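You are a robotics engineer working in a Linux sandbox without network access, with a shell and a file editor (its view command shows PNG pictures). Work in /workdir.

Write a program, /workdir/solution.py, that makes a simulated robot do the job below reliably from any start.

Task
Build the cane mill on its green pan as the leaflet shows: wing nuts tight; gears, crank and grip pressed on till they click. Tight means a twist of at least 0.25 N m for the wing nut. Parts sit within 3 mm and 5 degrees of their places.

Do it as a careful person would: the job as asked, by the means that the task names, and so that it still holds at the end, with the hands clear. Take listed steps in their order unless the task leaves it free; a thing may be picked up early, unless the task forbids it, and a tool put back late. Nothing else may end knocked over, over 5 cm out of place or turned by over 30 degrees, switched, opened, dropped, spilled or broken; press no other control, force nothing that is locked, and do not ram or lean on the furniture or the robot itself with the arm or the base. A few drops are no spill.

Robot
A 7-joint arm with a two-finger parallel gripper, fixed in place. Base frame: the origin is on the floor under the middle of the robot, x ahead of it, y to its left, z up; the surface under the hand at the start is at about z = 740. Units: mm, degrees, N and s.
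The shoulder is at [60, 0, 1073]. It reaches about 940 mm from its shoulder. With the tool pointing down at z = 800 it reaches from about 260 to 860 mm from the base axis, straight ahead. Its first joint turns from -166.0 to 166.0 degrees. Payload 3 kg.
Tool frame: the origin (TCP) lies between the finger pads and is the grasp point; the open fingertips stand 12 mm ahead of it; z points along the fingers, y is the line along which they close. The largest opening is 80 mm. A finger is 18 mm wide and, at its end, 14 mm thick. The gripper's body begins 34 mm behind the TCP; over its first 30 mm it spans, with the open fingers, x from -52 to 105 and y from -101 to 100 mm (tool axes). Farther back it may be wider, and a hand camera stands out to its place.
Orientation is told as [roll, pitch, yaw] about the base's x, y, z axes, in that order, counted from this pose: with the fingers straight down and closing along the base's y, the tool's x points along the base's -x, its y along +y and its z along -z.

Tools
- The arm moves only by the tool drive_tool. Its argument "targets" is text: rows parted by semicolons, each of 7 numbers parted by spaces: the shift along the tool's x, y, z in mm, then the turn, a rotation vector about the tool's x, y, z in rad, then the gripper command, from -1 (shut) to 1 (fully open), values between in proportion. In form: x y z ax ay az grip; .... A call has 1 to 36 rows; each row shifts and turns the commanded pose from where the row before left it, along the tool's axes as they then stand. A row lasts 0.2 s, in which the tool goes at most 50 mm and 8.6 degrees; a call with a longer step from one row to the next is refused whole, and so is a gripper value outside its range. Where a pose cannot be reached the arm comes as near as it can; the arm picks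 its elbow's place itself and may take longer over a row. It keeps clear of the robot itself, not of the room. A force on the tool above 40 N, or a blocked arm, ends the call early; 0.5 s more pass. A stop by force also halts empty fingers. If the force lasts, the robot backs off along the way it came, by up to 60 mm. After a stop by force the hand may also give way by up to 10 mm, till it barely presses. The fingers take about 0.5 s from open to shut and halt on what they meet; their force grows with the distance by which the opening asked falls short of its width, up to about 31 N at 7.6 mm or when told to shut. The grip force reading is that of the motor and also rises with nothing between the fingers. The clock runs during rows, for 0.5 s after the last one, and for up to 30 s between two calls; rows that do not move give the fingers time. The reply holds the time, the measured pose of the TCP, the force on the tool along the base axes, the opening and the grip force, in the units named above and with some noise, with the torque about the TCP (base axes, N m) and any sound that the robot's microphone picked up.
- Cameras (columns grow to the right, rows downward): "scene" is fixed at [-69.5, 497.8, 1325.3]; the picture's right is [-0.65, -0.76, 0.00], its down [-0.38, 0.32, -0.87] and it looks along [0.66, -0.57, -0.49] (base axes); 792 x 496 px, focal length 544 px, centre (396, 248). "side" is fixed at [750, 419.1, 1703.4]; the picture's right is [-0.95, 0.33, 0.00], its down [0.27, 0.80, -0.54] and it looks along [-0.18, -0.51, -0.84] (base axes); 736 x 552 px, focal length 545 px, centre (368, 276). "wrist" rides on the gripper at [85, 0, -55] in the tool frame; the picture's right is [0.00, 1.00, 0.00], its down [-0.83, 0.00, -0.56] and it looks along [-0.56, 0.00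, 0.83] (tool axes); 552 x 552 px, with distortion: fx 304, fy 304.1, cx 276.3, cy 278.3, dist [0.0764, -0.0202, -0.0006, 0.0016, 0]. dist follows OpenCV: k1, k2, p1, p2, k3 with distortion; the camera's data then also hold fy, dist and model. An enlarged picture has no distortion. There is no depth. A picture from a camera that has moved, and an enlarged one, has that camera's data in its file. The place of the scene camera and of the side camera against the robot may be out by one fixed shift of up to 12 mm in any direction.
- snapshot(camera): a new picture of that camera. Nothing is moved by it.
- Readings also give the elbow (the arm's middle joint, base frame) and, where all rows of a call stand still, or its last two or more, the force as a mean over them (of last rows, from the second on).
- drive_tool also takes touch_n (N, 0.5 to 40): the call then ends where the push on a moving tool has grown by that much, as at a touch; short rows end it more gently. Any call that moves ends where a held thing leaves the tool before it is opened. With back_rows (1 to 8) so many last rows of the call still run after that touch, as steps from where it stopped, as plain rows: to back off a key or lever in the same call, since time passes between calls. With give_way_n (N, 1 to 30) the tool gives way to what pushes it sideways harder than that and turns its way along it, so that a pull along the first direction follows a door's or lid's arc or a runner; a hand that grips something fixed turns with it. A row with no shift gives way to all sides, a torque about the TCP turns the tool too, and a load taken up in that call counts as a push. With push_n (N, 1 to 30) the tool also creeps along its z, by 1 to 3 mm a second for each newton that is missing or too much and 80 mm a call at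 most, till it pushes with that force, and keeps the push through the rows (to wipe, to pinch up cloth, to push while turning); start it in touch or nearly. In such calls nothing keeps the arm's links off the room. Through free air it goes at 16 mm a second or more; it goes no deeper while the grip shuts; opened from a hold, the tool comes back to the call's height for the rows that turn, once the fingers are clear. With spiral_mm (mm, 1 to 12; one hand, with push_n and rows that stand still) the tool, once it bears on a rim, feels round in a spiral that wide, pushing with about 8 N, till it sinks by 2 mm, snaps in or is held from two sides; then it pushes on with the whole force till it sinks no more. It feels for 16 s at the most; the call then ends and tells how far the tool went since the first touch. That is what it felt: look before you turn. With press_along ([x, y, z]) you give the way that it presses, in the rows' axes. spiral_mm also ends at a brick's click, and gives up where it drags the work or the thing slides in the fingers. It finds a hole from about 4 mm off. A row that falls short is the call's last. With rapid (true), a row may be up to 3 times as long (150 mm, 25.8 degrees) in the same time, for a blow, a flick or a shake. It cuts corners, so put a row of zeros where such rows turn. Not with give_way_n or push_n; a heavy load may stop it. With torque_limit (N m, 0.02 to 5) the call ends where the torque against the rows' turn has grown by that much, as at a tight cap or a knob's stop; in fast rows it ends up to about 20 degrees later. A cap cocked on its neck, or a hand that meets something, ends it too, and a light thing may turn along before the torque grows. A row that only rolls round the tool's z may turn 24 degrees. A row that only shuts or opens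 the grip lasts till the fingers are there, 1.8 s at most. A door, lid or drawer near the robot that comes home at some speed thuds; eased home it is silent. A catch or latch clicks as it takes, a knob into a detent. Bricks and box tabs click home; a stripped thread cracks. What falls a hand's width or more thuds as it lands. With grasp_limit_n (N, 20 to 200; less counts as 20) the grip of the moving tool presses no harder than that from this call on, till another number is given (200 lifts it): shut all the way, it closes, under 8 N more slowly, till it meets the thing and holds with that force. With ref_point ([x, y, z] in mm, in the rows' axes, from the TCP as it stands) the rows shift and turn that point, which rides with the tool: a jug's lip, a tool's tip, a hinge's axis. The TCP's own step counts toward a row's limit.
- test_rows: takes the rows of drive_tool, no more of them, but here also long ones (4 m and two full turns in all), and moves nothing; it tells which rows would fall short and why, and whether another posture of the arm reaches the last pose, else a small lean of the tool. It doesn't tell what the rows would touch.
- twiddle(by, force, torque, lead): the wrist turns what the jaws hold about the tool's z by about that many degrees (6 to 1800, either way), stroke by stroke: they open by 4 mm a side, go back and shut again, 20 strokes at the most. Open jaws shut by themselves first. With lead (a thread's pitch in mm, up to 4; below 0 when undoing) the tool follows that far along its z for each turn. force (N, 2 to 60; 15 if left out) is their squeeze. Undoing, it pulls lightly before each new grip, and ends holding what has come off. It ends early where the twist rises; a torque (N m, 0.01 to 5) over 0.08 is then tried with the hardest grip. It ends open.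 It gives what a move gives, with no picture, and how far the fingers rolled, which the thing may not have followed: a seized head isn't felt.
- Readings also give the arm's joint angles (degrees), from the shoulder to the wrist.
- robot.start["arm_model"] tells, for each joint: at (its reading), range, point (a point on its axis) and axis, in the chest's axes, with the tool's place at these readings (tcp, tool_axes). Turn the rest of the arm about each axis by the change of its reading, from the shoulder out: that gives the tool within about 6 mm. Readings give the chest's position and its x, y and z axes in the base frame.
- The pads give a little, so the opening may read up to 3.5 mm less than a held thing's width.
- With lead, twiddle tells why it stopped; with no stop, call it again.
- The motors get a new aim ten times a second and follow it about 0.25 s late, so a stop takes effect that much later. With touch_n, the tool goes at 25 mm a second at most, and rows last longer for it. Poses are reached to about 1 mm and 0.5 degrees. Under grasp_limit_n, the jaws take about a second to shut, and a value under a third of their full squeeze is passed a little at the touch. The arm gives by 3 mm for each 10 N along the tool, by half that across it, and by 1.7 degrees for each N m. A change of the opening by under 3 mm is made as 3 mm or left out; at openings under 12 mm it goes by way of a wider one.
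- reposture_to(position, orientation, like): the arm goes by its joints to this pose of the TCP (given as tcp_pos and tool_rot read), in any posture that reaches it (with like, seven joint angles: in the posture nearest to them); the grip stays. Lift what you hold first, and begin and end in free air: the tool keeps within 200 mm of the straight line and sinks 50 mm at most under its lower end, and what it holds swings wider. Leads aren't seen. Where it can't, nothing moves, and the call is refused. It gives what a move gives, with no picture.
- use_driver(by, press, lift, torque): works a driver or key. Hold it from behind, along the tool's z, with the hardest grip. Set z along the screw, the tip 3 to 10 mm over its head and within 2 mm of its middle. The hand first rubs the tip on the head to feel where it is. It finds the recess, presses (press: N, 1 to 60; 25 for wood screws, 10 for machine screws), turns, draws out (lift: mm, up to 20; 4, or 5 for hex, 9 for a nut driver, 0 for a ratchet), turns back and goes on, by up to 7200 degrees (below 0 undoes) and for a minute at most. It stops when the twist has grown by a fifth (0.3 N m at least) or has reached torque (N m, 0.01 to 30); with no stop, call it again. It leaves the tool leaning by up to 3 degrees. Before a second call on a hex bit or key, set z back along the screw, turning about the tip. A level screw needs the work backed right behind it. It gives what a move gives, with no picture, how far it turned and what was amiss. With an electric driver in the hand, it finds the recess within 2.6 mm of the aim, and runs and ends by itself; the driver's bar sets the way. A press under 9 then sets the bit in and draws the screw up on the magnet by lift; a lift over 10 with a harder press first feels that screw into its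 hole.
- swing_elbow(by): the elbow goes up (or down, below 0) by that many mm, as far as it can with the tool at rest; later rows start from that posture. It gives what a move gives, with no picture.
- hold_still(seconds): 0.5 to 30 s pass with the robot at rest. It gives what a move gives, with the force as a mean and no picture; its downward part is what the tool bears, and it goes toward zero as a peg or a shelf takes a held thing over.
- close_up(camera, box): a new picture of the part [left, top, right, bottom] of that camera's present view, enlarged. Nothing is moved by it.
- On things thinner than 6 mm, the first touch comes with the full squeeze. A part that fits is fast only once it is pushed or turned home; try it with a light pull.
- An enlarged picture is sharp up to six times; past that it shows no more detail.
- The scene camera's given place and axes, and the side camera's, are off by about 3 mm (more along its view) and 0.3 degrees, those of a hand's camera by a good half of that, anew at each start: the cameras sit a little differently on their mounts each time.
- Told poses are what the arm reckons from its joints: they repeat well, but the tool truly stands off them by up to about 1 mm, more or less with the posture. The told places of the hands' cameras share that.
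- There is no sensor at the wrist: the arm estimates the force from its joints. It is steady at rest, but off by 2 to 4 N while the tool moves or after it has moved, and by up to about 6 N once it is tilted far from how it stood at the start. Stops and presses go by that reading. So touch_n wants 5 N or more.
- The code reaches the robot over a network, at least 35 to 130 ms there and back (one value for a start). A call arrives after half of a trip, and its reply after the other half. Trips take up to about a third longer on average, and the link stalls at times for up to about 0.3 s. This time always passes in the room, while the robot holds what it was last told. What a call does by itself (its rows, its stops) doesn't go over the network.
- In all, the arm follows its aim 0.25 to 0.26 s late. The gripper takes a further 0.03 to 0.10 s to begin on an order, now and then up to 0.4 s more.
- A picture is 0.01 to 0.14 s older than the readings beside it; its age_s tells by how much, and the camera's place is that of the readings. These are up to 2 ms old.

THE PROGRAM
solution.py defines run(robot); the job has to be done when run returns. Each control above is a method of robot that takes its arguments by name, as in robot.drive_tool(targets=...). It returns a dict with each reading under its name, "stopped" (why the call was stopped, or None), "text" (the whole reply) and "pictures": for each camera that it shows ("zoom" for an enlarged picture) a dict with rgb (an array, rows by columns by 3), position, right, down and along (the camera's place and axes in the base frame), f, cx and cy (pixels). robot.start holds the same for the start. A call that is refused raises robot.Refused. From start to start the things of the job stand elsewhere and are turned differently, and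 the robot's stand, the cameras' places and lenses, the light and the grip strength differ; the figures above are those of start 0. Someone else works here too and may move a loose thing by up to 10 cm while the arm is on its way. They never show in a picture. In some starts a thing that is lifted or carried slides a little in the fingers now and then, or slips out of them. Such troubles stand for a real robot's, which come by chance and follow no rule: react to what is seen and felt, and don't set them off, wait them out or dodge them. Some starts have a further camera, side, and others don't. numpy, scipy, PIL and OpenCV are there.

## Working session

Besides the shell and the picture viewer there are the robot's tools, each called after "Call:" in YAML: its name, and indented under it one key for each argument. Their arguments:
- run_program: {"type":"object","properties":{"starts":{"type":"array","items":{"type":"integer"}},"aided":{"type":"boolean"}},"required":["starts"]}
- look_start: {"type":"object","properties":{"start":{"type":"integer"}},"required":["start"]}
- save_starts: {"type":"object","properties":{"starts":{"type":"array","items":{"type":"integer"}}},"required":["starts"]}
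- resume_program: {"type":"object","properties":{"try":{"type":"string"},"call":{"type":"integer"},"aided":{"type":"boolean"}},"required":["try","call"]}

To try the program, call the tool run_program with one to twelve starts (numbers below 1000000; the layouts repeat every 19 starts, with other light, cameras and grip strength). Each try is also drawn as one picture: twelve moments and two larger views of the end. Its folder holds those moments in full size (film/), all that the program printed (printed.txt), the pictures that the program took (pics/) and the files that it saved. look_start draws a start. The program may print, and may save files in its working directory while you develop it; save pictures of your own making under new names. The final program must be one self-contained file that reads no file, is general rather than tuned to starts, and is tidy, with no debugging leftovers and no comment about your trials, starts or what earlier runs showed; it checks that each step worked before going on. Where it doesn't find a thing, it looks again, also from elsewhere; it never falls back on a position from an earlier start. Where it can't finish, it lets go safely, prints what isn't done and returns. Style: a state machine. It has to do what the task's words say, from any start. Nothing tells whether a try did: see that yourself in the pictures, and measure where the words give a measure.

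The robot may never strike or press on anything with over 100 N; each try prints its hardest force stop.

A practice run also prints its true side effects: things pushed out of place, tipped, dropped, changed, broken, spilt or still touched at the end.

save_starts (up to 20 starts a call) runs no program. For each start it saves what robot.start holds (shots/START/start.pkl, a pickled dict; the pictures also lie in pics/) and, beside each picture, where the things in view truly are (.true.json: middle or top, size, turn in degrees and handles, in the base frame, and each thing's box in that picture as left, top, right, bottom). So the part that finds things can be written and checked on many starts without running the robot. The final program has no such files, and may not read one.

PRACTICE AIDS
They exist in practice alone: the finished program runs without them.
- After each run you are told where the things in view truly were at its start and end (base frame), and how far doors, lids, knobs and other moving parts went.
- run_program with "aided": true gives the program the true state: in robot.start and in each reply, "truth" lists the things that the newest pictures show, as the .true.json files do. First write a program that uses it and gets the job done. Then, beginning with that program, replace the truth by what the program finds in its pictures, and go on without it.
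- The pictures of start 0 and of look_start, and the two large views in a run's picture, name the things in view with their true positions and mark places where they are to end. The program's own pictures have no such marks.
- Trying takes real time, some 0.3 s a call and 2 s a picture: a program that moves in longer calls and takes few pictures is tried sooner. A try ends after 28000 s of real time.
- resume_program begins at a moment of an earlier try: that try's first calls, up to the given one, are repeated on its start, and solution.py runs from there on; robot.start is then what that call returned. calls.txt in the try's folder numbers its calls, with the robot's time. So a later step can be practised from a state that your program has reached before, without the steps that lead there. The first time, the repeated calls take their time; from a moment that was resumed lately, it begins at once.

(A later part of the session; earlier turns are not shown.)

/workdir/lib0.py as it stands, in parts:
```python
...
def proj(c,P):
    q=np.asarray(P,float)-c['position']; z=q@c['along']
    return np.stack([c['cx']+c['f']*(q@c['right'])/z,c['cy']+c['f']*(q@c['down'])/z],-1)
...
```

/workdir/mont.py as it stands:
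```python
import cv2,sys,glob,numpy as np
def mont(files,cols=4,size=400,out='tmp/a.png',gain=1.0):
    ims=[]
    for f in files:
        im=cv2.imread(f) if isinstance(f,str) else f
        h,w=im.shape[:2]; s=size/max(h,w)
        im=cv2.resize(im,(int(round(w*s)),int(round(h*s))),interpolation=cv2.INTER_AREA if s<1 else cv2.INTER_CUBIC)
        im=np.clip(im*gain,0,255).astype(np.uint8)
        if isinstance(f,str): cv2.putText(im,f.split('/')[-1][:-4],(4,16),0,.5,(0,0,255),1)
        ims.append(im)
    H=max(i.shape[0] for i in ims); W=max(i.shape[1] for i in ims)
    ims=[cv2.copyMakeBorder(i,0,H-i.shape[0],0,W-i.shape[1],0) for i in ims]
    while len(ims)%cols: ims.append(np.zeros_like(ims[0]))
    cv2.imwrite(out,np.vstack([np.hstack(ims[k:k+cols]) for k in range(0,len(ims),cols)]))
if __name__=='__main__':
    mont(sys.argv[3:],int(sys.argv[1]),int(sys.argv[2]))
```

View /workdir/tmp/a.png

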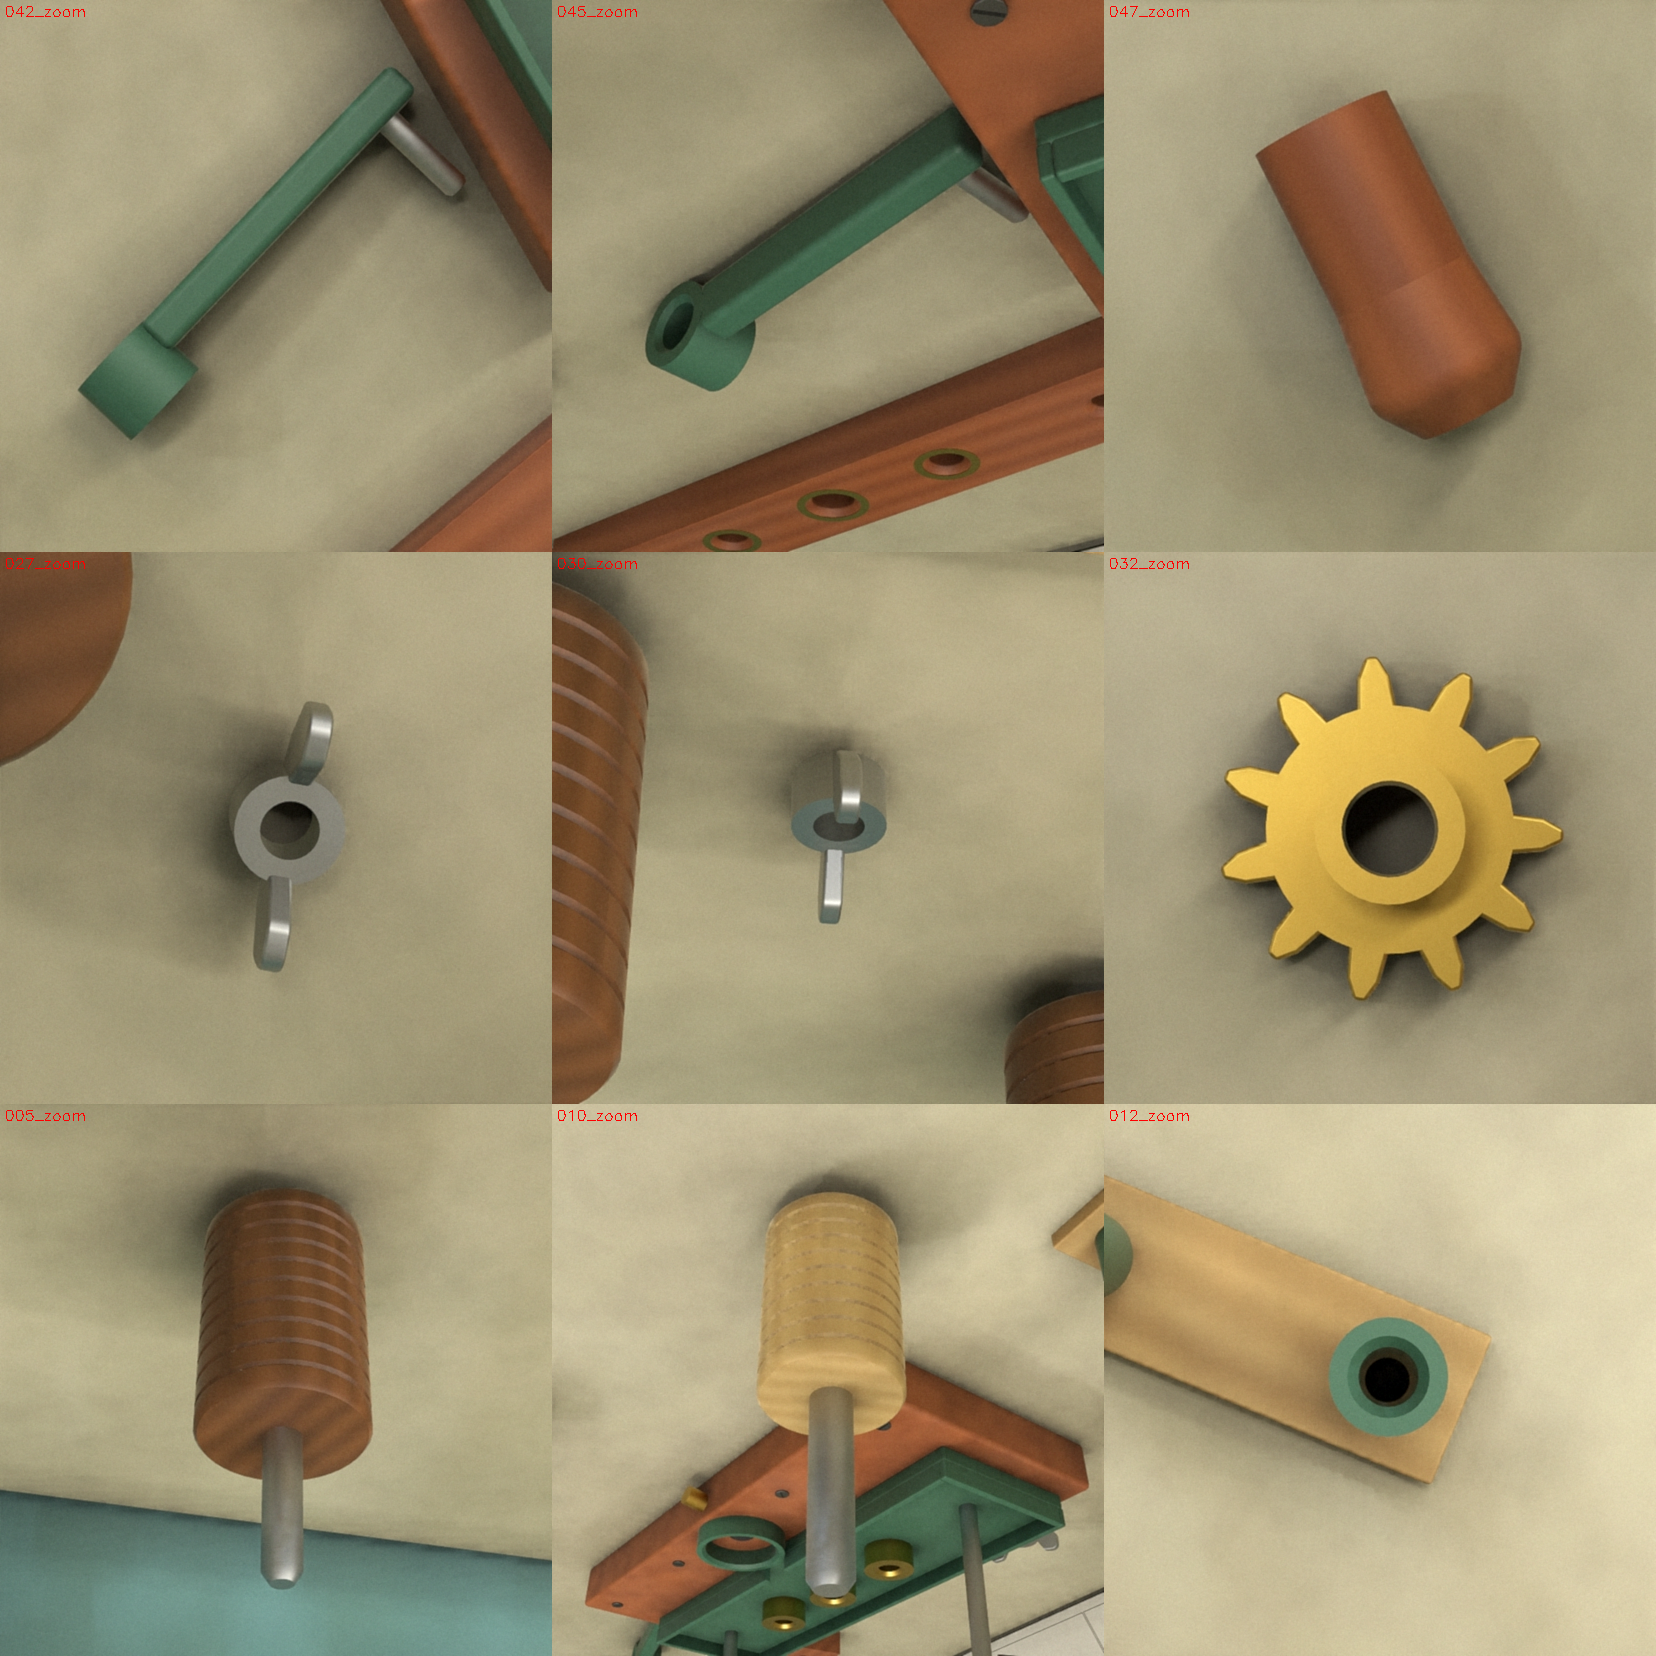

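```bash
cd /workdir; python3 - <<'EOF'
import cv2,glob,numpy as np
for f in sorted(glob.glob('runs/004_start15/pics/*zoom.png'))+sorted(glob.glob('shots/*/pics/000_wrist.png')):
    im=cv2.GaussianBlur(cv2.imread(f)[:,:,::-1].astype(np.float32),(0,0),1.5)
    if 'wrist' in f: im=im[:300]
    L=np.log(im+4); a=L[...,0]-L[...,1]; b=L[...,2]-L[...,1]
    m=(abs(a-.03)<.13)&(abs(b+.22)<.18)&(im[...,1]>90)
    print(f[-28:],'%.2f'%m.mean(),np.percentile(a[m],[10,50,90]).round(3),np.percentile(b[m],[10,50,90]).round(3),np.percentile(im[...,1][m],[10,50,90]).round(0))
EOF
```

```text
04_start15/pics/002_zoom.png 0.85 [0.035 0.047 0.06 ] [-0.248 -0.234 -0.213] [144. 160. 180.]
04_start15/pics/005_zoom.png 0.62 [0.034 0.044 0.064] [-0.249 -0.233 -0.216] [136. 166. 177.]
04_start15/pics/007_zoom.png 0.85 [0.045 0.053 0.066] [-0.219 -0.188 -0.176] [153. 194. 207.]
04_start15/pics/010_zoom.png 0.65 [0.048 0.056 0.067] [-0.231 -0.205 -0.189] [140. 180. 193.]
04_start15/pics/012_zoom.png 0.80 [0.047 0.053 0.061] [-0.218 -0.197 -0.183] [172. 198. 214.]
04_start15/pics/015_zoom.png 0.62 [0.048 0.054 0.063] [-0.222 -0.205 -0.198] [178. 198. 207.]
04_start15/pics/017_zoom.png 0.74 [0.006 0.046 0.061] [-0.251 -0.232 -0.101] [122. 151. 169.]
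04_start15/pics/020_zoom.png 0.58 [0.029 0.045 0.062] [-0.247 -0.234 -0.148] [115. 154. 176.]
04_start15/pics/022_zoom.png 0.97 [0.021 0.05  0.057] [-0.204 -0.183 -0.105] [154. 188. 206.]
04_start15/pics/025_zoom.png 0.95 [0.046 0.055 0.066] [-0.226 -0.199 -0.182] [136. 181. 198.]
04_start15/pics/027_zoom.png 0.90 [0.047 0.055 0.062] [-0.245 -0.235 -0.22 ] [128. 153. 165.]
04_start15/pics/030_zoom.png 0.80 [0.041 0.057 0.065] [-0.249 -0.237 -0.225] [131. 161. 173.]
04_start15/pics/032_zoom.png 0.75 [0.049 0.055 0.064] [-0.222 -0.206 -0.186] [129. 158. 171.]
04_start15/pics/035_zoom.png 0.68 [0.051 0.058 0.077] [-0.236 -0.214 -0.195] [156. 184. 193.]
04_start15/pics/037_zoom.png 0.87 [0.007 0.045 0.056] [-0.22  -0.207 -0.053] [128. 163. 174.]
04_start15/pics/040_zoom.png 0.89 [0.041 0.05  0.058] [-0.234 -0.218 -0.206] [129. 170. 177.]
04_start15/pics/042_zoom.png 0.76 [0.043 0.049 0.058] [-0.236 -0.218 -0.206] [124. 156. 169.]
04_start15/pics/045_zoom.png 0.61 [0.045 0.052 0.063] [-0.245 -0.233 -0.222] [126. 148. 157.]
04_start15/pics/047_zoom.png 0.83 [0.042 0.049 0.06 ] [-0.24  -0.22  -0.199] [129. 154. 169.]
04_start15/pics/050_zoom.png 0.88 [0.041 0.047 0.056] [-0.241 -0.224 -0.213] [164. 177. 186.]
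shots/0/pics/000_wrist.png 0.84 [0.043 0.047 0.056] [-0.209 -0.194 -0.186] [150. 176. 193.]
shots/1/pics/000_wrist.png 0.76 [0.082 0.089 0.098] [-0.272 -0.245 -0.216] [117. 141. 162.]
shots/10/pics/000_wrist.png 0.84 [0.075 0.087 0.098] [-0.29  -0.244 -0.227] [144. 183. 209.]
shots/11/pics/000_wrist.png 0.74 [0.08  0.09  0.103] [-0.263 -0.222 -0.184] [120. 141. 167.]
shots/12/pics/000_wrist.png 0.68 [0.09  0.099 0.112] [-0.268 -0.229 -0.197] [121. 149. 169.]
shots/13/pics/000_wrist.png 0.74 [0.064 0.073 0.082] [-0.275 -0.252 -0.226] [123. 152. 168.]
shots/14/pics/000_wrist.png 0.78 [0.075 0.086 0.099] [-0.205 -0.16  -0.136] [149. 198. 222.]
shots/15/pics/000_wrist.png 0.81 [0.043 0.051 0.061] [-0.229 -0.192 -0.175] [155. 196. 227.]
shots/16/pics/000_wrist.png 0.59 [0.07  0.078 0.093] [-0.219 -0.188 -0.17 ] [117. 145. 168.]
shots/17/pics/000_wrist.png 0.80 [0.033 0.045 0.056] [-0.234 -0.201 -0.186] [118. 149. 168.]
shots/18/pics/000_wrist.png 0.66 [0.149 0.155 0.158] [-0.309 -0.296 -0.29 ] [133. 145. 156.]
shots/2/pics/000_wrist.png 0.38 [0.049 0.054 0.061] [-0.172 -0.164 -0.155] [169. 181. 192.]
shots/3/pics/000_wrist.png 0.70 [0.074 0.08  0.091] [-0.239 -0.219 -0.207] [167. 200. 214.]
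shots/4/pics/000_wrist.png 0.79 [0.092 0.101 0.115] [-0.263 -0.215 -0.196] [133. 172. 191.]
shots/6/pics/000_wrist.png 0.81 [0.039 0.044 0.051] [-0.183 -0.165 -0.156] [145. 171. 192.]
shots/7/pics/000_wrist.png 0.88 [0.039 0.046 0.054] [-0.231 -0.204 -0.194] [131. 161. 183.]
shots/8/pics/000_wrist.png 0.87 [0.023 0.027 0.034] [-0.192 -0.178 -0.171] [144. 168. 186.]
shots/9/pics/000_wrist.png 0.79 [0.065 0.07  0.076] [-0.181 -0.169 -0.159] [144. 157. 176.]
```

```bash
mkdir -p /workdir/src; cd /workdir; cat > src/10_geometry.py <<'EOF'
"""Builds the small cane mill on its green pan, in the order of the leaflet.

Poses are 4 x 4 matrices; units are mm, degrees, N and s.
"""
import itertools
import math

import cv2
import numpy as np
from scipy.spatial.transform import Rotation

TABLE_Z = 740.0
X, Y, Z = np.eye(3)


# ---------------------------------------------------------------- poses

def pose(rot=None, at=(0, 0, 0)):
    T = np.eye(4)
    if rot is not None:
        T[:3, :3] = rot
    T[:3, 3] = at
    return T


def shift(x, y, z):
    return pose(at=(x, y, z))


def turn(axis, degrees):
    return pose(Rotation.from_rotvec(np.asarray(axis) * math.radians(degrees)).as_matrix())


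def screw(v):
    """Pose from a shift (mm) and a rotation vector (rad)."""
    return pose(Rotation.from_rotvec(v[3:]).as_matrix(), v[:3])


def unscrew(T):
    return np.r_[T[:3, 3], Rotation.from_matrix(T[:3, :3]).as_rotvec()]


def inverse(T):
    return pose(T[:3, :3].T, -T[:3, :3].T @ T[:3, 3])


def carry(T, points):
    return np.asarray(points) @ T[:3, :3].T + T[:3, 3]


def unit(v):
    v = np.asarray(v, float)
    return v / np.maximum(np.linalg.norm(v, axis=-1, keepdims=True), 1e-9)


def heading(v):
    return math.degrees(math.atan2(v[1], v[0]))


def wrap(degrees, period=360.0):
    return (degrees + period / 2) % period - period / 2


def angle(a, b):
    return math.degrees(math.acos(np.clip(unit(a) @ unit(b), -1, 1)))


def raised(T, dz):
    return shift(0, 0, dz) @ T


def about(point, T):
    """The turn T, made about a point instead of the origin."""
    return pose(at=point) @ T @ pose(at=-np.asarray(point))


def swing(a, b):
    """The least turn that takes direction a to direction b."""
    return turn(unit(np.cross(a, b)), angle(a, b))


def gap(A, B):
    """Distance and angle between two poses."""
    v = unscrew(inverse(A) @ B)
    return np.linalg.norm(v[:3]), math.degrees(np.linalg.norm(v[3:]))


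# ---------------------------------------------------------------- shapes

TABLE, RED, PALE, GREEN, BRASS, STEEL, OTHER = range(7)


def circle(r, z, x=0.0, y=0.0, n=32):
    a = np.arange(n) * 2 * np.pi / n
    return np.column_stack([x + r * np.cos(a), y + r * np.sin(a), np.full(n, float(z))])


class Solid:
    """A convex body stretched over rings of corners that run anticlockwise."""

    def __init__(self, colour, rings, place=np.eye(4), outline=True):
        self.colour, self.outline = colour, outline
        self.rings = v = carry(place, np.array(rings, float))
        w = np.roll(v, -1, 1)
        sides = unit(np.cross(w[:-1] + w[1:] - v[:-1] - v[1:], v[1:] + w[1:] - v[:-1] - w[:-1]))
        cap = np.broadcast_to(place[:3, 2], (1,) + v.shape[1:])
        faces = np.concatenate([-cap, sides, cap])
        rims = np.stack([v, w, faces[:-1], faces[1:]], 2)
        seams = np.stack([v[:-1], v[1:], np.roll(sides, 1, 1), sides], 2)
        self.edges = np.concatenate([rims.reshape(-1, 4, 3), seams.reshape(-1, 4, 3)])
        self.normals = np.vstack([sides.reshape(-1, 3), -cap[0, :1], cap[0, :1]])
        self.corners = v.reshape(-1, 3)
        self.offsets = (self.corners @ self.normals.T).max(0)

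    def distance(self, points):
        return (points @ self.normals.T - self.offsets).max(-1)

    def skin(self, spacing):
        """Points spread over the surface."""
        v, middle = self.rings, self.rings.mean(1, keepdims=True)
        rings = [middle[0] + 0 * v[0], *v, middle[-1] + 0 * v[-1]]
        points = []
        for a, b in zip(rings[:-1], rings[1:]):
            for t in np.linspace(0, 1, int(np.linalg.norm(b - a, axis=1).max() / spacing) + 2):
                ring = a + t * (b - a)
                step = np.roll(ring, -1, 0) - ring
                s = np.linspace(0, 1, int(np.linalg.norm(step, axis=1).max() / spacing) + 2)
                points.append((ring + s[:, None, None] * step).reshape(-1, 3))
        points = np.vstack(points)
        return points[np.unique(np.round(points / (0.7 * spacing)), axis=0, return_index=True)[1]]


def lathe(colour, profile, x=0.0, y=0.0, n=32, **more):
    return Solid(colour, [circle(r, z, x, y, n) for r, z in profile], **more)


def prism(colour, polygon, z0, z1, **more):
    return Solid(colour, [[(x, y, z) for x, y in polygon] for z in (z0, z1)], **more)


def block(colour, x0, x1, y0, y1, z0, z1, **more):
    return prism(colour, [(x0, y0), (x1, y0), (x1, y1), (x0, y1)], z0, z1, **more)


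def rim(r, z, x=0.0, y=0.0, facing=1.0):
    """The edge of a hole or a mark on a level face."""
    v = circle(r, z, x, y)
    normal = np.broadcast_to(facing * Z, v.shape)
    return np.stack([v, np.roll(v, -1, 0), normal, normal], 1)


class Shape:
    """A rigid thing made of convex solids, with the edges that a picture can show of it."""

    def __init__(self, solids, rims=(), spacing=2.0):
        self.solids = solids
        self.normals = np.vstack([s.normals for s in solids]).astype(np.float32)
        self.offsets = np.concatenate([s.offsets for s in solids]).astype(np.float32)
        self.starts = np.cumsum([0] + [len(s.offsets) for s in solids[:-1]])
        self.corners = np.vstack([s.corners for s in solids])
        low, high = self.corners.min(0), self.corners.max(0)
        self.middle = (low + high) / 2
        self.radius = np.linalg.norm(self.corners - self.middle, axis=1).max()
        found = [self._sample(s.edges, spacing, s) for s in solids if s.outline]
        found += [self._sample(r, spacing, None) for r in rims]
        if found:
            self.points, self.tangents, self.left, self.right, self.sharp = (
                np.concatenate(column) for column in zip(*found))
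        self._skins = {}

    def _sample(self, edges, spacing, solid):
        count = (np.linalg.norm(edges[:, 1] - edges[:, 0], axis=1) / spacing + 0.863).astype(int)
        count = np.maximum(count, 1)
        a, b, left, right = np.repeat(edges, count, 0).transpose(1, 0, 2)
        t = np.concatenate([(np.arange(n) + 0.5) / n for n in count])
        points = a + t[:, None] * (b - a)
        keep = np.ones(len(points), bool)
        for other in self.solids:
            if solid is not None and other is not solid and other.colour == solid.colour:
                keep &= other.distance(points) > 0.05
        sharp = (np.sum(left * right, 1) < 0.75) | (solid is None)
        return points[keep], unit(b - a)[keep], left[keep], right[keep], sharp[keep]

    def skin(self, spacing):
        if spacing not in self._skins:
            self._skins[spacing] = np.vstack([s.skin(spacing) for s in self.solids])
        return self._skins[spacing]

    def distance(self, points):
        """Distance of points from the shape: never too large, below 0 inside."""
        planes = points.astype(np.float32) @ self.normals.T - self.offsets
        return np.maximum.reduceat(planes, self.starts, 1).min(1)

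    def hides(self, points, eye):
        """Which of the points lie behind the shape, seen from the eye."""
        rays = eye - points
        t = np.clip(np.sum((self.middle - points) * rays, 1) / np.sum(rays * rays, 1), 0, 1)
        near = np.linalg.norm(points + t[:, None] * rays - self.middle, axis=1) < self.radius
        hidden = np.zeros(len(points), bool)
        if near.any():
            a = points[near].astype(np.float32) @ self.normals.T - self.offsets + 0.25
            b = rays[near].astype(np.float32) @ self.normals.T
            t = -a / np.where(np.abs(b) < 1e-6, 1e-6, b)
            enter = np.maximum.reduceat(np.where(b <= -1e-6, t, 0), self.starts, 1)
            leave = np.minimum.reduceat(np.where(b > -1e-6, t, 1), self.starts, 1)
            hidden[near] = (np.maximum(enter, 0) < np.minimum(leave, 1)).any(1)
        return hidden

    def contour(self, eye):
        """Indices of the edge points that face the eye as a corner or an outline."""
        rays = unit(eye - self.points)
        left, right = np.sum(self.left * rays, 1), np.sum(self.right * rays, 1)
        return np.flatnonzero(np.where(self.sharp, np.maximum(left, right) > 0.03, left * right < 0))
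EOF
cat > src/30_vision.py <<'EOF'


# ---------------------------------------------------------------- pictures

class Picture:
    """An undistorted picture with its camera's pose as told by the robot."""

    def __init__(self, data, tool=None, opening=None, correction=None):
        axes = Rotation.from_matrix(np.column_stack([data["right"], data["down"], data["along"]]))
        self.told = pose(axes.as_matrix(), data["position"])
        self.camera = self.told if correction is None else self.told @ correction
        self.f, self.centre = data["f"], np.array([data["cx"], data["cy"]]) - 0.5
        self.tool, self.opening = tool, opening
        self.rgb = np.ascontiguousarray(data["rgb"])
        self.size = np.array(self.rgb.shape[1::-1])
        self._tones = None

    @property
    def eye(self):
        return self.camera[:3, 3]

    @property
    def tones(self):
        """Log brightness and two log colour ratios of each pixel."""
        if self._tones is None:
            smooth = cv2.GaussianBlur(self.rgb.astype(np.float32), (0, 0), 1.0)
            r, g, b = np.log(smooth + 8).transpose(2, 0, 1)
            self._tones = np.dstack([(r + 2 * g + b) / 4, r - g, b - g])
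        return self._tones

    def project(self, points):
        local = (np.asarray(points) - self.eye) @ self.camera[:3, :3]
        return self.centre + self.f * local[..., :2] / np.maximum(local[..., 2:], 5.0)

    def shows(self, pixels, margin=0):
        return np.all((pixels >= margin) & (pixels <= self.size - 1 - margin), -1)

    def ground(self, pixels, z):
        """Where the rays through these pixels meet the level z."""
        flat = (np.asarray(pixels, float) - self.centre) / self.f
        rays = flat @ self.camera[:3, :2].T + self.camera[:3, 2]
        return self.eye + rays * ((z - self.eye[2]) / np.minimum(rays[..., 2:], -1e-3))

    def silhouette(self, shape, T, colour=None):
        mask = np.zeros(self.rgb.shape[:2], np.uint8)
        for solid in shape.solids:
            if colour is None or solid.colour == colour:
                pixels = np.clip(self.project(carry(T, solid.corners)), -4000, 4000)
                cv2.fillConvexPoly(mask, cv2.convexHull((pixels * 8).astype(np.int32)), 1, shift=3)
        return mask


# ---------------------------------------------------------------- fitting shapes to edges

EDGE_WEIGHTS = np.array([1.0, 1.5, 1.5], np.float32)
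EDGE_FLOOR = 0.012


class Trace:
    """The visible edge points of a shape in one picture, and the picture's edges beside them."""

    def __init__(self, picture, shape, T, reach, hiders=(), most=400):
        self.picture = picture
        eye = carry(inverse(T), picture.eye)
        index = shape.contour(eye)
        pixels = picture.project(carry(T, shape.points[index]))
        index = index[picture.shows(pixels, 4)]
        if len(index) > 2 * most:
            index = index[np.linspace(0, len(index) - 1, 2 * most).astype(int)]
        index = index[~shape.hides(shape.points[index], eye)]
        self.unhidden = len(index)
        for other, place in hiders:
            back = inverse(place)
            index = index[~other.hides(carry(back @ T, shape.points[index]), carry(back, picture.eye))]
        world = carry(T, shape.points[index])
        pixels = picture.project(world)
        along = picture.project(world + shape.tangents[index] @ T[:3, :3].T) - pixels
        scale = picture.f / np.maximum((world - picture.eye) @ picture.camera[:3, 2], 5.0)
        keep = np.linalg.norm(along, axis=1) > 0.15 * scale
        self.index, self.pixels, self.scale = index[keep], pixels[keep], scale[keep]
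        self.points = shape.points[self.index]
        along = unit(along[keep])
        self.across = along[:, ::-1] * (1, -1)
        self.found, self.strength = np.zeros((2, len(self.index), 3))
        if len(self.index):
            self._search(along, reach)

    def _search(self, along, reach):
        """Finds the three clearest edges across each point, as offsets in pixels."""
        half = int(np.clip(reach * np.median(self.scale), 3, 60)) + 2
        steps = np.arange(-half, half + 1)
        profile = 0
        for side in (-1.5, 0, 1.5):
            grid = (self.pixels + side * along)[:, None] + steps[:, None] * self.across[:, None]
            profile = profile + cv2.remap(self.picture.tones, grid.astype(np.float32), None,
                                          cv2.INTER_LINEAR, borderMode=cv2.BORDER_REPLICATE)
        slope = np.linalg.norm((profile[:, 2:] - profile[:, :-2]) * EDGE_WEIGHTS, axis=2) / 6
        before, here, after = slope[:, :-2], slope[:, 1:-1], slope[:, 2:]
        floor = np.maximum(EDGE_FLOOR, 1.5 * np.percentile(slope, 35, axis=1, keepdims=True))
        peaks = np.where((here > before) & (here >= after) & (here > floor), here, 0)
        offsets = steps[2:-2] + (before - after) / np.minimum(2 * (before - 2 * here + after), -1e-9)
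        best = np.argsort(-peaks, 1)[:, :3]
        self.found = np.take_along_axis(offsets, best, 1)
        self.strength = np.minimum(np.take_along_axis(peaks, best, 1) / (4 * EDGE_FLOOR), 1)

    def offsets(self, pixels):
        return np.sum((pixels - self.pixels) * self.across, -1)

    def misfit(self, T, width):
        """Distance (mm) of each point from the edge that suits it best, and that edge's weight."""
        error = (self.offsets(self.picture.project(carry(T, self.points)))[:, None] - self.found)
        error = error / self.scale[:, None]
        width = np.maximum(width, 0.6 / self.scale)[:, None]
        weight = self.strength / (1 + (error / width) ** 2) ** 2
        rows, best = np.arange(len(error)), weight.argmax(1)
        return error[rows, best], weight[rows, best]

    def gradient(self, T):
        """How each misfit changes with a shift of its point, in the base frame."""
        rays = carry(T, self.points) - self.picture.eye
        axes = self.picture.camera[:3, :3]
        across = self.across @ axes[:, :2].T
        return across - np.outer(np.sum(across * rays, 1) / (rays @ axes[:, 2]), axes[:, 2])


ON_TABLE = (1e3, 1e3, 0.5, 0.3, 0.3, 1e3)
FREE = (1e3, 1e3, 1e3, 1e3, 1e3, 1e3)


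def fit(shape, T, pictures, slack=ON_TABLE, reaches=(6, 3, 1.5), hiders=lambda picture: (), axes=np.eye(3)):
    """Pose of a shape that lays its edges on those of the pictures, and how well it does (0 to 1).

    slack tells how far (mm, degrees) the pose is expected to lie from T, along and about the axes.
    """
    start, traces = T, []
    spread = np.minimum(slack, (60, 60, 60, 60, 60, 60)) * np.repeat([1, math.pi / 180], 3)
    prior = np.kron(np.eye(2), axes.T) / spread[:, None]
    for reach in reaches:
        traces = [Trace(p, shape, T, reach, hiders(p)) for p in pictures]
        traces = [t for t in traces if len(t.index)]
        if not traces:
            return T, 0.0
        for width in reach * np.array([0.7, 0.5, 0.35, 0.25, 0.2]):
            middle = carry(T, shape.middle)
            drift = np.r_[middle - carry(start, shape.middle), unscrew(T @ inverse(start))[3:]]
            H, g = prior.T @ prior, prior.T @ prior @ drift
            for trace in traces:
                error, weight = trace.misfit(T, width)
                push = trace.gradient(T)
                J = np.hstack([push, np.cross(carry(T, trace.points) - middle, push)])
                weight = weight * min(1.0, 100 / len(weight)) / (0.5 + width) ** 2
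                H, g = H + J.T @ (J * weight[:, None]), g + J.T @ (error * weight)
            T = about(middle, screw(-np.linalg.solve(H, g))) @ T
    return T, agreement(traces, T)


def agreement(traces, T):
    weights = np.concatenate([t.misfit(T, 0.8)[1] for t in traces])
    return float(weights.sum() / (len(weights) + 10))
EOF
cat > dev.py <<'EOF'
"""dev helpers: load src modules into one namespace, draw overlays"""
import glob,json,pickle,sys,time
exec(compile(''.join(open(f).read() for f in sorted(glob.glob('/workdir/src/*.py'))),'solution_src','exec'))
from mont import mont
np.set_printoptions(precision=2,suppress=True,linewidth=180)
def load(f,corr=None):
    d=json.load(open(f[:-4]+'.json')); d['rgb']=cv2.imread(f)[:,:,::-1]
    return Picture(d,correction=corr)
def overlay(p,items,hiders=(),im=None,s=1):
    if im is None: im=cv2.resize(p.rgb[:,:,::-1].copy(),None,fx=s,fy=s,interpolation=cv2.INTER_CUBIC)
    for shape,T in items:
        t=Trace(p,shape,T,1.5,hiders,most=2000)
        if not len(t.index): continue
        e,w=t.misfit(T,0.8)
        for q,ww in zip(t.pixels,w):
            q=(q+.5)*s-.5
            cv2.circle(im,(int(q[0]*8),int(q[1]*8)),8,(0,255,0) if ww>.4 else (255,0,255),-1,cv2.LINE_AA,3)
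    return im
def paramfit(build,params,free,obs,iters=(3,2,1.5,1,1),fixcam=False,corr=np.eye(4),slack=None):
    """obs: list of [pictures, T]; fits shape params, poses and camera correction"""
    params=dict(params); obs=[list(o) for o in obs]; n=len(free); N=n+6+6*len(obs)
    T0=[o[1] for o in obs]
    for reach in iters:
        shape=build(**params); ds=[]
        for k in free:
            s2=build(**{**params,k:params[k]+1e-3})
            ds.append((s2.points-shape.points)/1e-3 if s2.points.shape==shape.points.shape else 0*shape.points)
            if s2.points.shape!=shape.points.shape: print('topology',k)
        H=np.eye(N)*1e-2; g=np.zeros(N)
        for i,(pics,T) in enumerate(obs):
            o=n+6+6*i
            if slack is not None:
                w=1/(np.array(slack)*np.repeat([1,np.pi/180],3))**2; H[o:o+6,o:o+6]+=np.diag(w)
                g[o:o+6]+=w*np.r_[T[:3,3]-T0[i][:3,3],unscrew(T@inverse(T0[i]))[3:]]
            for p in pics:
                p.camera=p.told@corr
                t=Trace(p,shape,T,reach,most=1500)
                if not len(t.index): continue
                e,w=t.misfit(T,reach*.4); push=t.gradient(T); W=carry(T,t.points)
                J=np.zeros((len(e),N))
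                for j,d in enumerate(ds): J[:,j]=np.sum(push*(d[t.index]@T[:3,:3].T),1)
                if not fixcam: J[:,n:n+3]=-push@p.camera[:3,:3]; J[:,n+3:n+6]=-np.cross(W-p.eye,push)@p.camera[:3,:3]
                J[:,o:o+3]=push; J[:,o+3:o+6]=np.cross(W-T[:3,3],push)
                H+=J.T@(J*w[:,None]); g+=J.T@(e*w)
        x=-np.linalg.solve(H,g)
        for j,k in enumerate(free): params[k]+=x[j]
        corr=corr@screw(x[n:n+6])
        for i,ob in enumerate(obs): ob[1]=about(ob[1][:3,3],screw(x[n+6+6*i:n+12+6*i]))@ob[1]
    for pics,T in obs:
        for p in pics: p.camera=p.told@corr
    return params,obs,corr
EOF
cat > /tmp/t.py <<'EOF'
import sys; sys.path.insert(0,'/workdir')
from dev import *
def build(wx,wy0,wy1,wz,px,py,pf,pz,pt,bp,br,bz,bi,sx,sr,sz,sc,sr2,ry,ro,ri,rz,dr):
    S=[block(RED,-wx,wx,wy0,wy1,0,wz),block(GREEN,-px,px,-py,py,wz,pf),block(GREEN,-px,px,py-pt,py,wz,pz),
       block(GREEN,-px,-10,-py,-py+pt,wz,pz),block(GREEN,10,px,-py,-py+pt,wz,pz),block(GREEN,-px,-px+pt,-py,py,wz,pz),block(GREEN,px-pt,px,-py,py,wz,pz),
       lathe(GREEN,[(ro,wz),(ro,rz)],y=ry)]
    S+=[lathe(BRASS,[(br,pf),(br,bz)],x=x) for x in (-bp,0,bp)]
    S+=[lathe(STEEL,[(sr,pf),(sr,sz-sc),(sr2,sz)],x=x,n=24) for x in (-sx,sx)]
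    return Shape(S,[rim(bi,bz,x) for x in (-bp,0,bp)]+[rim(ri,rz,y=ry)])
P=dict(wx=170,wy0=-99,wy1=51,wz=30,px=154,py=47,pf=38,pz=47,pt=3,bp=56,br=15,bz=53.5,bi=8.5,sx=125,sr=5,sz=176.5,sc=2,sr2=4,ry=-71,ro=27,ri=24,rz=42.5,dr=8)
pics=[load(f) for f in sorted(glob.glob('/workdir/runs/006_start0/pics/*zoom.png'))[6:]]
T=shift(631.5,-100.8,741.5)@turn(Z,-90)
P,obs,corr=paramfit(build,P,[k for k in P if k not in('dr',)],[(pics,T)],iters=(4,3,3,2,2,1.5,1,1,1),slack=(1e3,1e3,1e3,1e3,1e3,1e3))
print({k:round(v,2) for k,v in P.items()}); print(unscrew(obs[0][1])*np.repeat([1,57.3],3),unscrew(corr)*np.repeat([1,57.3],3))
mont([overlay(p,[(build(**P),obs[0][1])]) for p in pics[:9]],3,552)
EOF
time python3 /tmp/t.py
```

```text
{'wx': np.float64(171.93), 'wy0': np.float64(-100.98), 'wy1': np.float64(52.0), 'wz': np.float64(26.32), 'px': np.float64(157.65), 'py': np.float64(47.42), 'pf': np.float64(39.58), 'pz': np.float64(45.2), 'pt': np.float64(3.76), 'bp': np.float64(56.69), 'br': np.float64(15.43), 'bz': np.float64(52.67), 'bi': np.float64(8.31), 'sx': np.float64(126.68), 'sr': np.float64(5.06), 'sz': np.float64(174.8), 'sc': np.float64(1.73), 'sr2': np.float64(4.6), 'ry': np.float64(-71.72), 'ro': np.float64(27.36), 'ri': np.float64(24.02), 'rz': np.float64(40.4), 'dr': 8}
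[ 631.68 -101.48  741.11   -0.08    0.11  -89.75] [-1.07 -2.26 -2.28 -0.1   0.17 -0.21]
real	0m2.757s
user	0m4.539s
sys	0m0.153s
```

View /workdir/tmp/a.png

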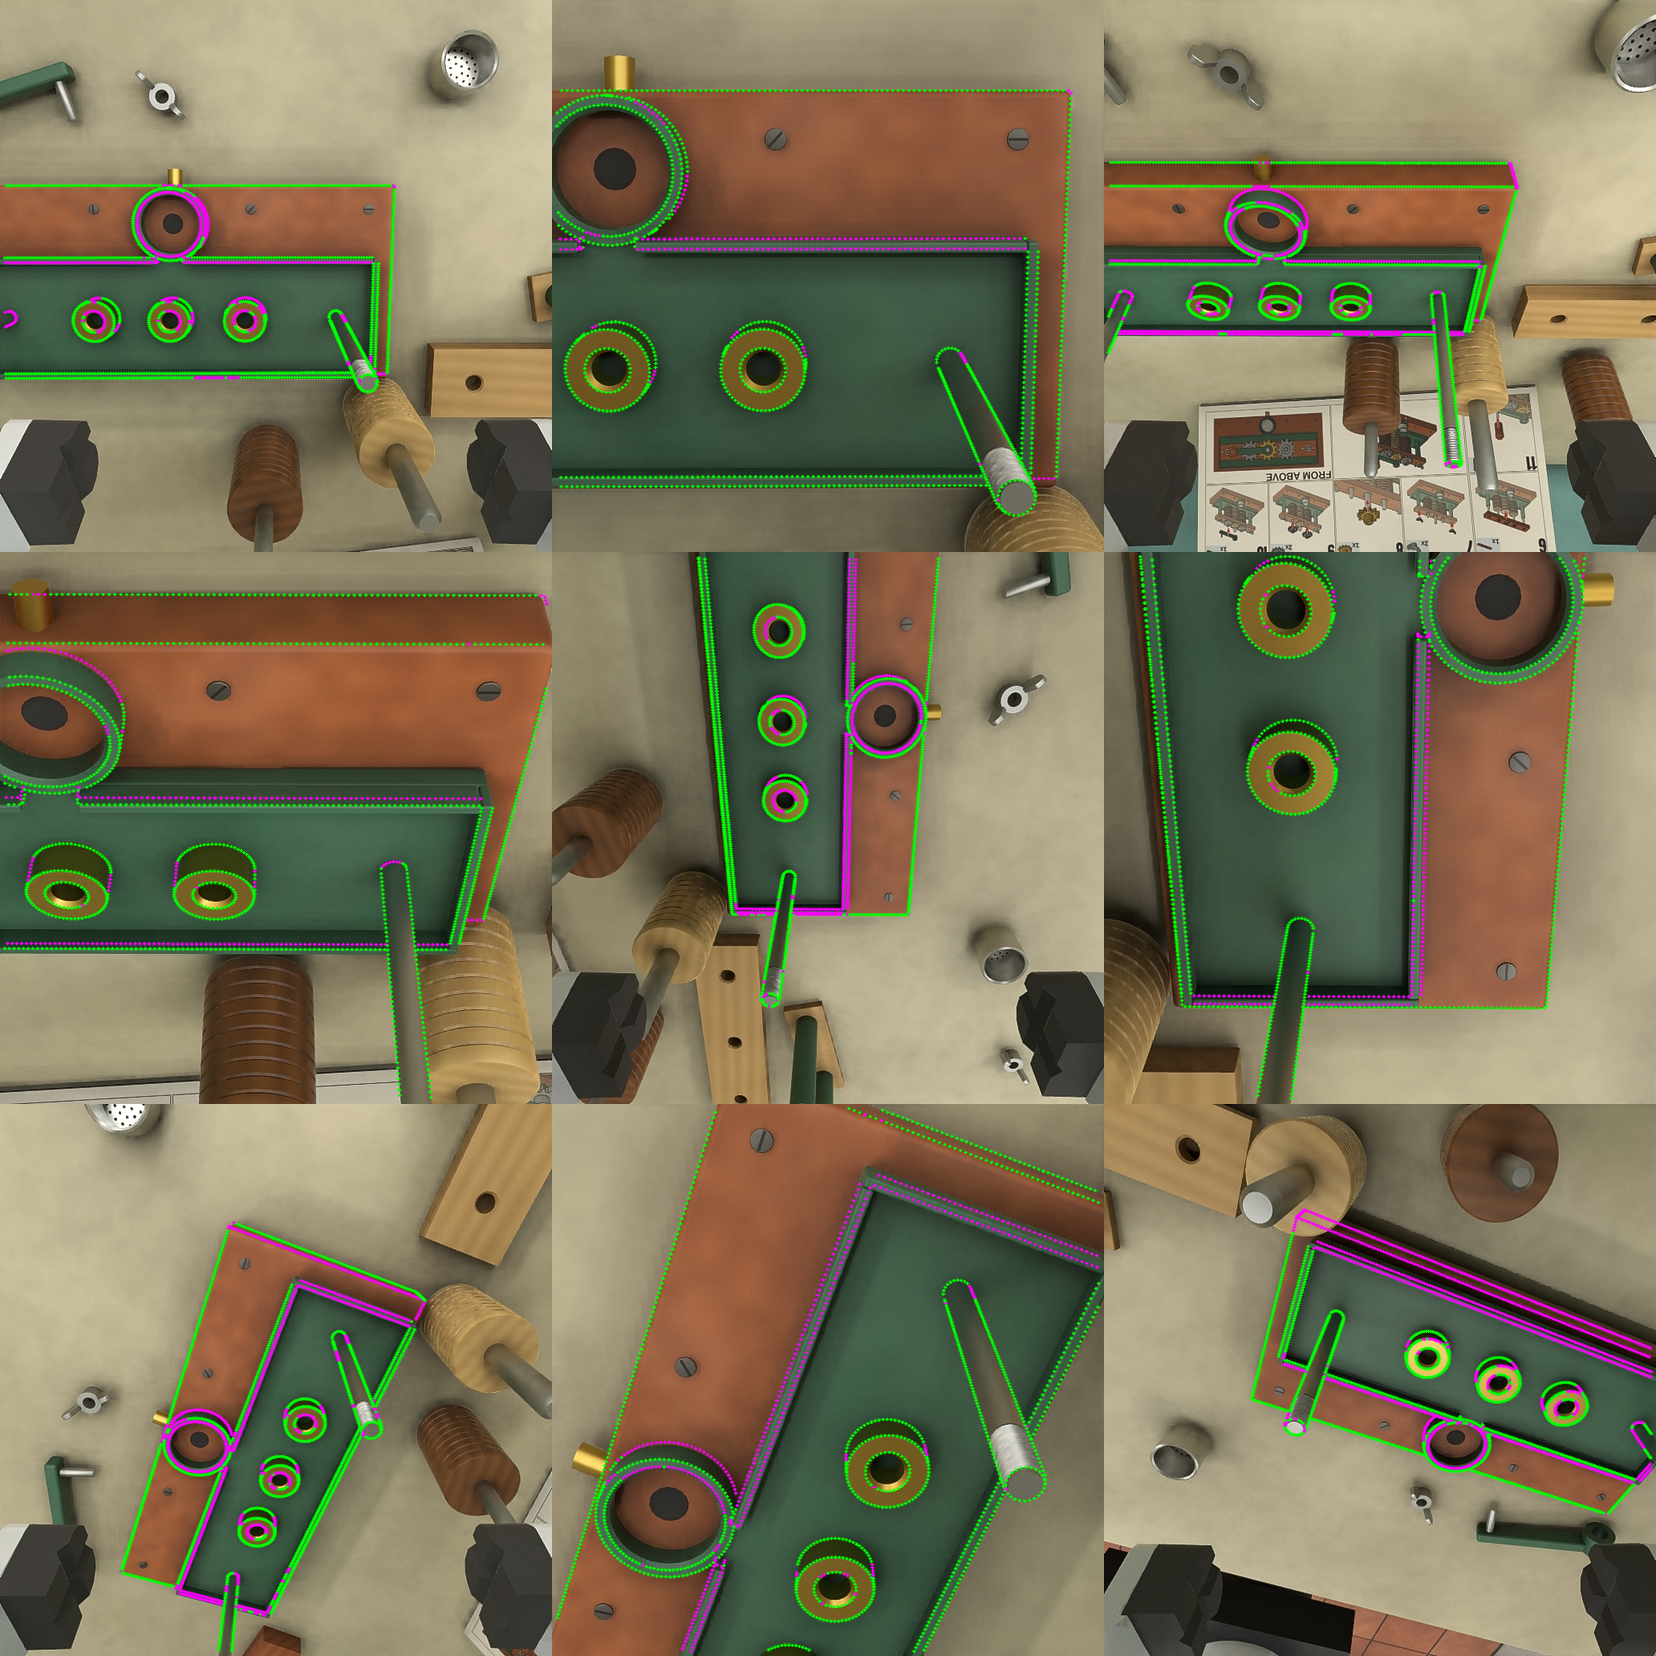

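```bash
cd /workdir; cat > src/40_arm.py <<'EOF'


# ---------------------------------------------------------------- the arm

POINTING_DOWN = np.diag([-1.0, 1.0, -1.0])
OPEN = 80.0


def tool_pose(at, yaw=0.0, pitch=0.0, roll=0.0):
    return pose(Rotation.from_euler("xyz", (roll, pitch, yaw), degrees=True).as_matrix() @ POINTING_DOWN, at)


class Kinematics:
    """The arm's joints, worked for many poses at once."""

    def __init__(self, start):
        model = start["arm_model"]
        chest = pose(np.array(start["chest axes"], float).T, start["chest position"])
        self.rest = np.radians(model["at"])
        self.low, self.high = np.radians(model["range"]).T
        self.points = carry(chest, model["point"])
        self.axes = unit(np.array(model["axis"]) @ chest[:3, :3].T)
        self.tool = chest @ pose(np.array(model["tool_axes"]).T, model["tcp"])

    def forward(self, q):
        """The points and axes of the joints, and the tool's pose."""
        R, p = np.tile(np.eye(3), (len(q), 1, 1)), np.zeros((len(q), 3))
        points, axes = [], []
        for point, axis, by in zip(self.points, self.axes, (q - self.rest).T):
            points.append(R @ point + p)
            axes.append(R @ axis)
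            K = np.cross(np.eye(3), axis)
            R = R @ (np.eye(3) + np.sin(by)[:, None, None] * K + (1 - np.cos(by))[:, None, None] * (K @ K))
            p = points[-1] - R @ point
        T = np.tile(np.eye(4), (len(q), 1, 1))
        T[:, :3, :3], T[:, :3, 3] = R @ self.tool[:3, :3], R @ self.tool[:3, 3] + p
        return np.stack(points, 1), np.stack(axes, 1), T

    def _converge(self, goals, q, pull, rounds=40):
        """Joint angles near q for the goals, whether they reach them, and how freely the tool moves there."""
        q, lever = q.copy(), 200.0
        middle, half = (self.low + self.high)[:6] / 2, (self.high - self.low)[:6] / 2
        for i in range(rounds):
            points, axes, T = self.forward(q)
            pointing = T[:, :3, 2]
            error = np.hstack([goals[:, :3, 3] - T[:, :3, 3], lever * (goals[:, :3, 2] - pointing)])
            J = np.concatenate([np.cross(axes, T[:, None, :3, 3] - points),
                                lever * np.cross(axes, pointing[:, None])], 2)[:, :6]
            normal = J @ J.transpose(0, 2, 1)
            drift = -0.4 * ((q[:, :6] - middle) / half) ** 9 - q[:, :6] * (0, 0, 0.3, 0, 0.05, 0)
            drift *= pull * (i < rounds - 10)
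            left = error - np.einsum("nij,ni->nj", J, drift)
            damping = (20 + 0.1 * np.sum(error ** 2, 1))[:, None, None] * np.eye(6)
            step = drift + np.linalg.solve(normal + damping, J @ left[..., None])[..., 0]
            q[:, :6] = np.clip(q[:, :6] + np.clip(step, -0.3, 0.3), self.low[:6], self.high[:6])
        roll = np.arctan2(np.sum(goals[:, :3, 0] * T[:, :3, 1], 1), np.sum(goals[:, :3, 0] * T[:, :3, 0], 1))
        centre = (self.low[6] + self.high[6]) / 2
        q[:, 6] = centre + (q[:, 6] + roll - centre + np.pi) % (2 * np.pi) - np.pi
        return q, np.linalg.norm(error, axis=1) < 1.0, np.sqrt(np.abs(np.linalg.eigvalsh(normal)[:, 1]))

    def _strain(self, q, reached, freedom):
        """How awkward each posture is; infinite where it is of no use."""
        margin = np.degrees(np.minimum(q - self.low, self.high - q)).min(1)
        strain = (np.abs(q[:, 2]) + 0.3 * np.abs(q[:, 4]) + np.maximum(0, 20 - margin) / 10
                  + np.maximum(0, 70 - freedom) / 25)
        return np.where(reached & (margin > 4) & (q[:, 3] > math.radians(31)), strain, np.inf)

    def solve(self, goals):
        """The easiest posture for each tool pose, and its strain."""
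        goals = np.asarray(goals).reshape(-1, 4, 4)
        seeds = np.radians([[0, 20, 0, 105, 0, 55, 0], [-20, 20, 30, 105, 70, 60, 0], [20, 20, -30, 105, -70, 60, 0]])
        q = np.tile(seeds, (len(goals), 1))
        q[:, 0] += np.repeat(np.arctan2(goals[:, 1, 3], goals[:, 0, 3] - self.points[0, 0]), len(seeds))
        q, reached, freedom = self._converge(np.repeat(goals, len(seeds), 0), q, 1.0)
        strain = self._strain(q, reached, freedom).reshape(len(goals), -1)
        best = strain.argmin(1)
        return q[np.arange(len(goals)) * len(seeds) + best], strain.min(1)

    def follow(self, goals, q):
        """The postures that the arm passes into from q on a short straight way, and their strain."""
        after, reached, freedom = self._converge(np.asarray(goals).reshape(-1, 4, 4), q, 0.2, 24)
        return after, self._strain(after, reached & (np.abs(after - q).max(1) < 1.2), freedom)
EOF
cat > /tmp/t.py <<'EOF'
import sys; sys.path.insert(0,'/workdir')
from dev import *
s=pickle.load(open('shots/0/start.pkl','rb')); K=Kinematics(s)
out=pickle.load(open('runs/006_start0/out.pkl','rb'))
for tag,pic,r in out[::2]:
    T=K.forward(np.radians([r['joint angles']]))[2][0]; G=tool_pose(r['tcp_pos'],*r['tool_rot'][::-1])
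    q,st=K.solve([G])
    print(gap(T,G),np.degrees(q[0]),st,r['joint angles'])
t=time.time()
for r,z in ((400,760),(500,760),(600,900),(700,900),(850,760),(900,760),(940,760)):
    print(r,z)
    for d in (0,90,180):
        G=[turn(Z,0)@shift(r,0,z)@turn(Z,d)@turn(Y,-t)@turn(Z,-d)@tool_pose((0,0,0)) for t in range(0,100,15)]
        q,st=K.solve(G); print('   ',d,st)
G=np.array(G*100); t=time.time(); K.solve(G); print(time.time()-t)
EOF
python3 /tmp/t.py
```

```text
(np.float64(0.17774291700420214), 0.10597036876131198) [ 26.77 -41.94  -1.19 151.88  22.2   81.39 -28.97] [0.14] [42.9, -43.7, -14.7, 152.6, 14.0, 78.0, -20.4]
(np.float64(0.3714878678188426), 0.050678858575361786) [ 26.59 -41.99  -1.22 152.08  22.62  81.31  60.56] [0.14] [22.3, -42.0, 2.4, 151.9, 24.6, 82.4, 58.5]
(np.float64(0.08028941470056714), 0.07015352655816087) [ 26.57 -42.08  -1.21 152.11  22.51  81.26 -69.35] [0.14] [52.9, -46.4, -23.3, 153.1, 8.2, 76.5, -54.6]
(np.float64(0.7028733957764008), 0.05561556619259431) [-1.83 14.36 -0.02 98.83 -0.51 91.7  -1.77] [0.] [14.7, 15.1, -18.4, 98.8, 3.2, 91.8, -4.8]
(np.float64(0.29496567181563643), 0.12486445913116448) [ -3.32 -33.22  -0.06 167.73   1.27  30.72  -4.46] [1.38] [10.3, -34.3, -16.9, 167.4, -16.0, 31.7, 7.6]
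(np.float64(0.462101611174121), 0.06599668260433937) [ -7.02   0.67  -0.04 121.63 -11.86  56.89 -90.83] [0.06] [28.2, 0.8, -35.4, 121.7, -11.3, 56.8, -91.2]
(np.float64(1.1270207424028784), 0.0795909324412913) [  2.54  -2.04  -0.06 123.86  10.78  61.77  66.87] [0.06] [31.5, -2.3, -28.8, 124.0, 9.5, 61.5, 67.8]
(np.float64(0.8370921728056375), 0.08989363719334692) [  -1.53   15.27    0.17  103.93    2.57   60.02 -203.45] [1.46] [59.6, 79.4, -103.2, 98.1, 79.7, 102.2, 118.6]
400 760
    0 [2.24 1.95 3.25  inf  inf 2.27 1.57]
    90 [2.24 1.35 0.42 0.4  0.39 0.38 0.38]
    180 [2.24 0.07 0.   0.   0.   0.   0.  ]
500 760
    0 [0.21 0.99 1.93  inf  inf 2.1  1.35]
    90 [0.21 0.37 0.39 0.4  0.41 0.41 0.42]
    180 [0.21 0.   0.   0.   0.   0.   0.22]
600 900
    0 [0.   0.43 1.97 3.21  inf  inf  inf]
    90 [0.   0.14 0.24 0.31 0.36 0.4  0.44]
    180 [0.   0.   0.   0.   0.12 2.24  inf]
700 900
    0 [0.   0.   1.1  1.95  inf  inf  inf]
    90 [0.   0.13 0.24 0.32 0.38 0.44 0.5 ]
    180 [0.   0.   0.26  inf  inf  inf  inf]
850 760
    0 [1.51 0.   0.   0.56  inf  inf 2.84]
    90 [1.51 1.81  inf  inf  inf  inf  inf]
    180 [1.51  inf  inf  inf  inf  inf  inf]
900 760
    0 [ inf 1.74 0.   0.04 1.82  inf 2.82]
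    90 [inf inf inf inf inf inf inf]
    180 [inf inf inf inf inf inf inf]
940 760
    0 [ inf  inf  inf 1.34 3.13  inf 3.6 ]
    90 [inf inf inf inf inf inf inf]
    180 [inf inf inf inf inf inf inf]
0.20320820808410645
```

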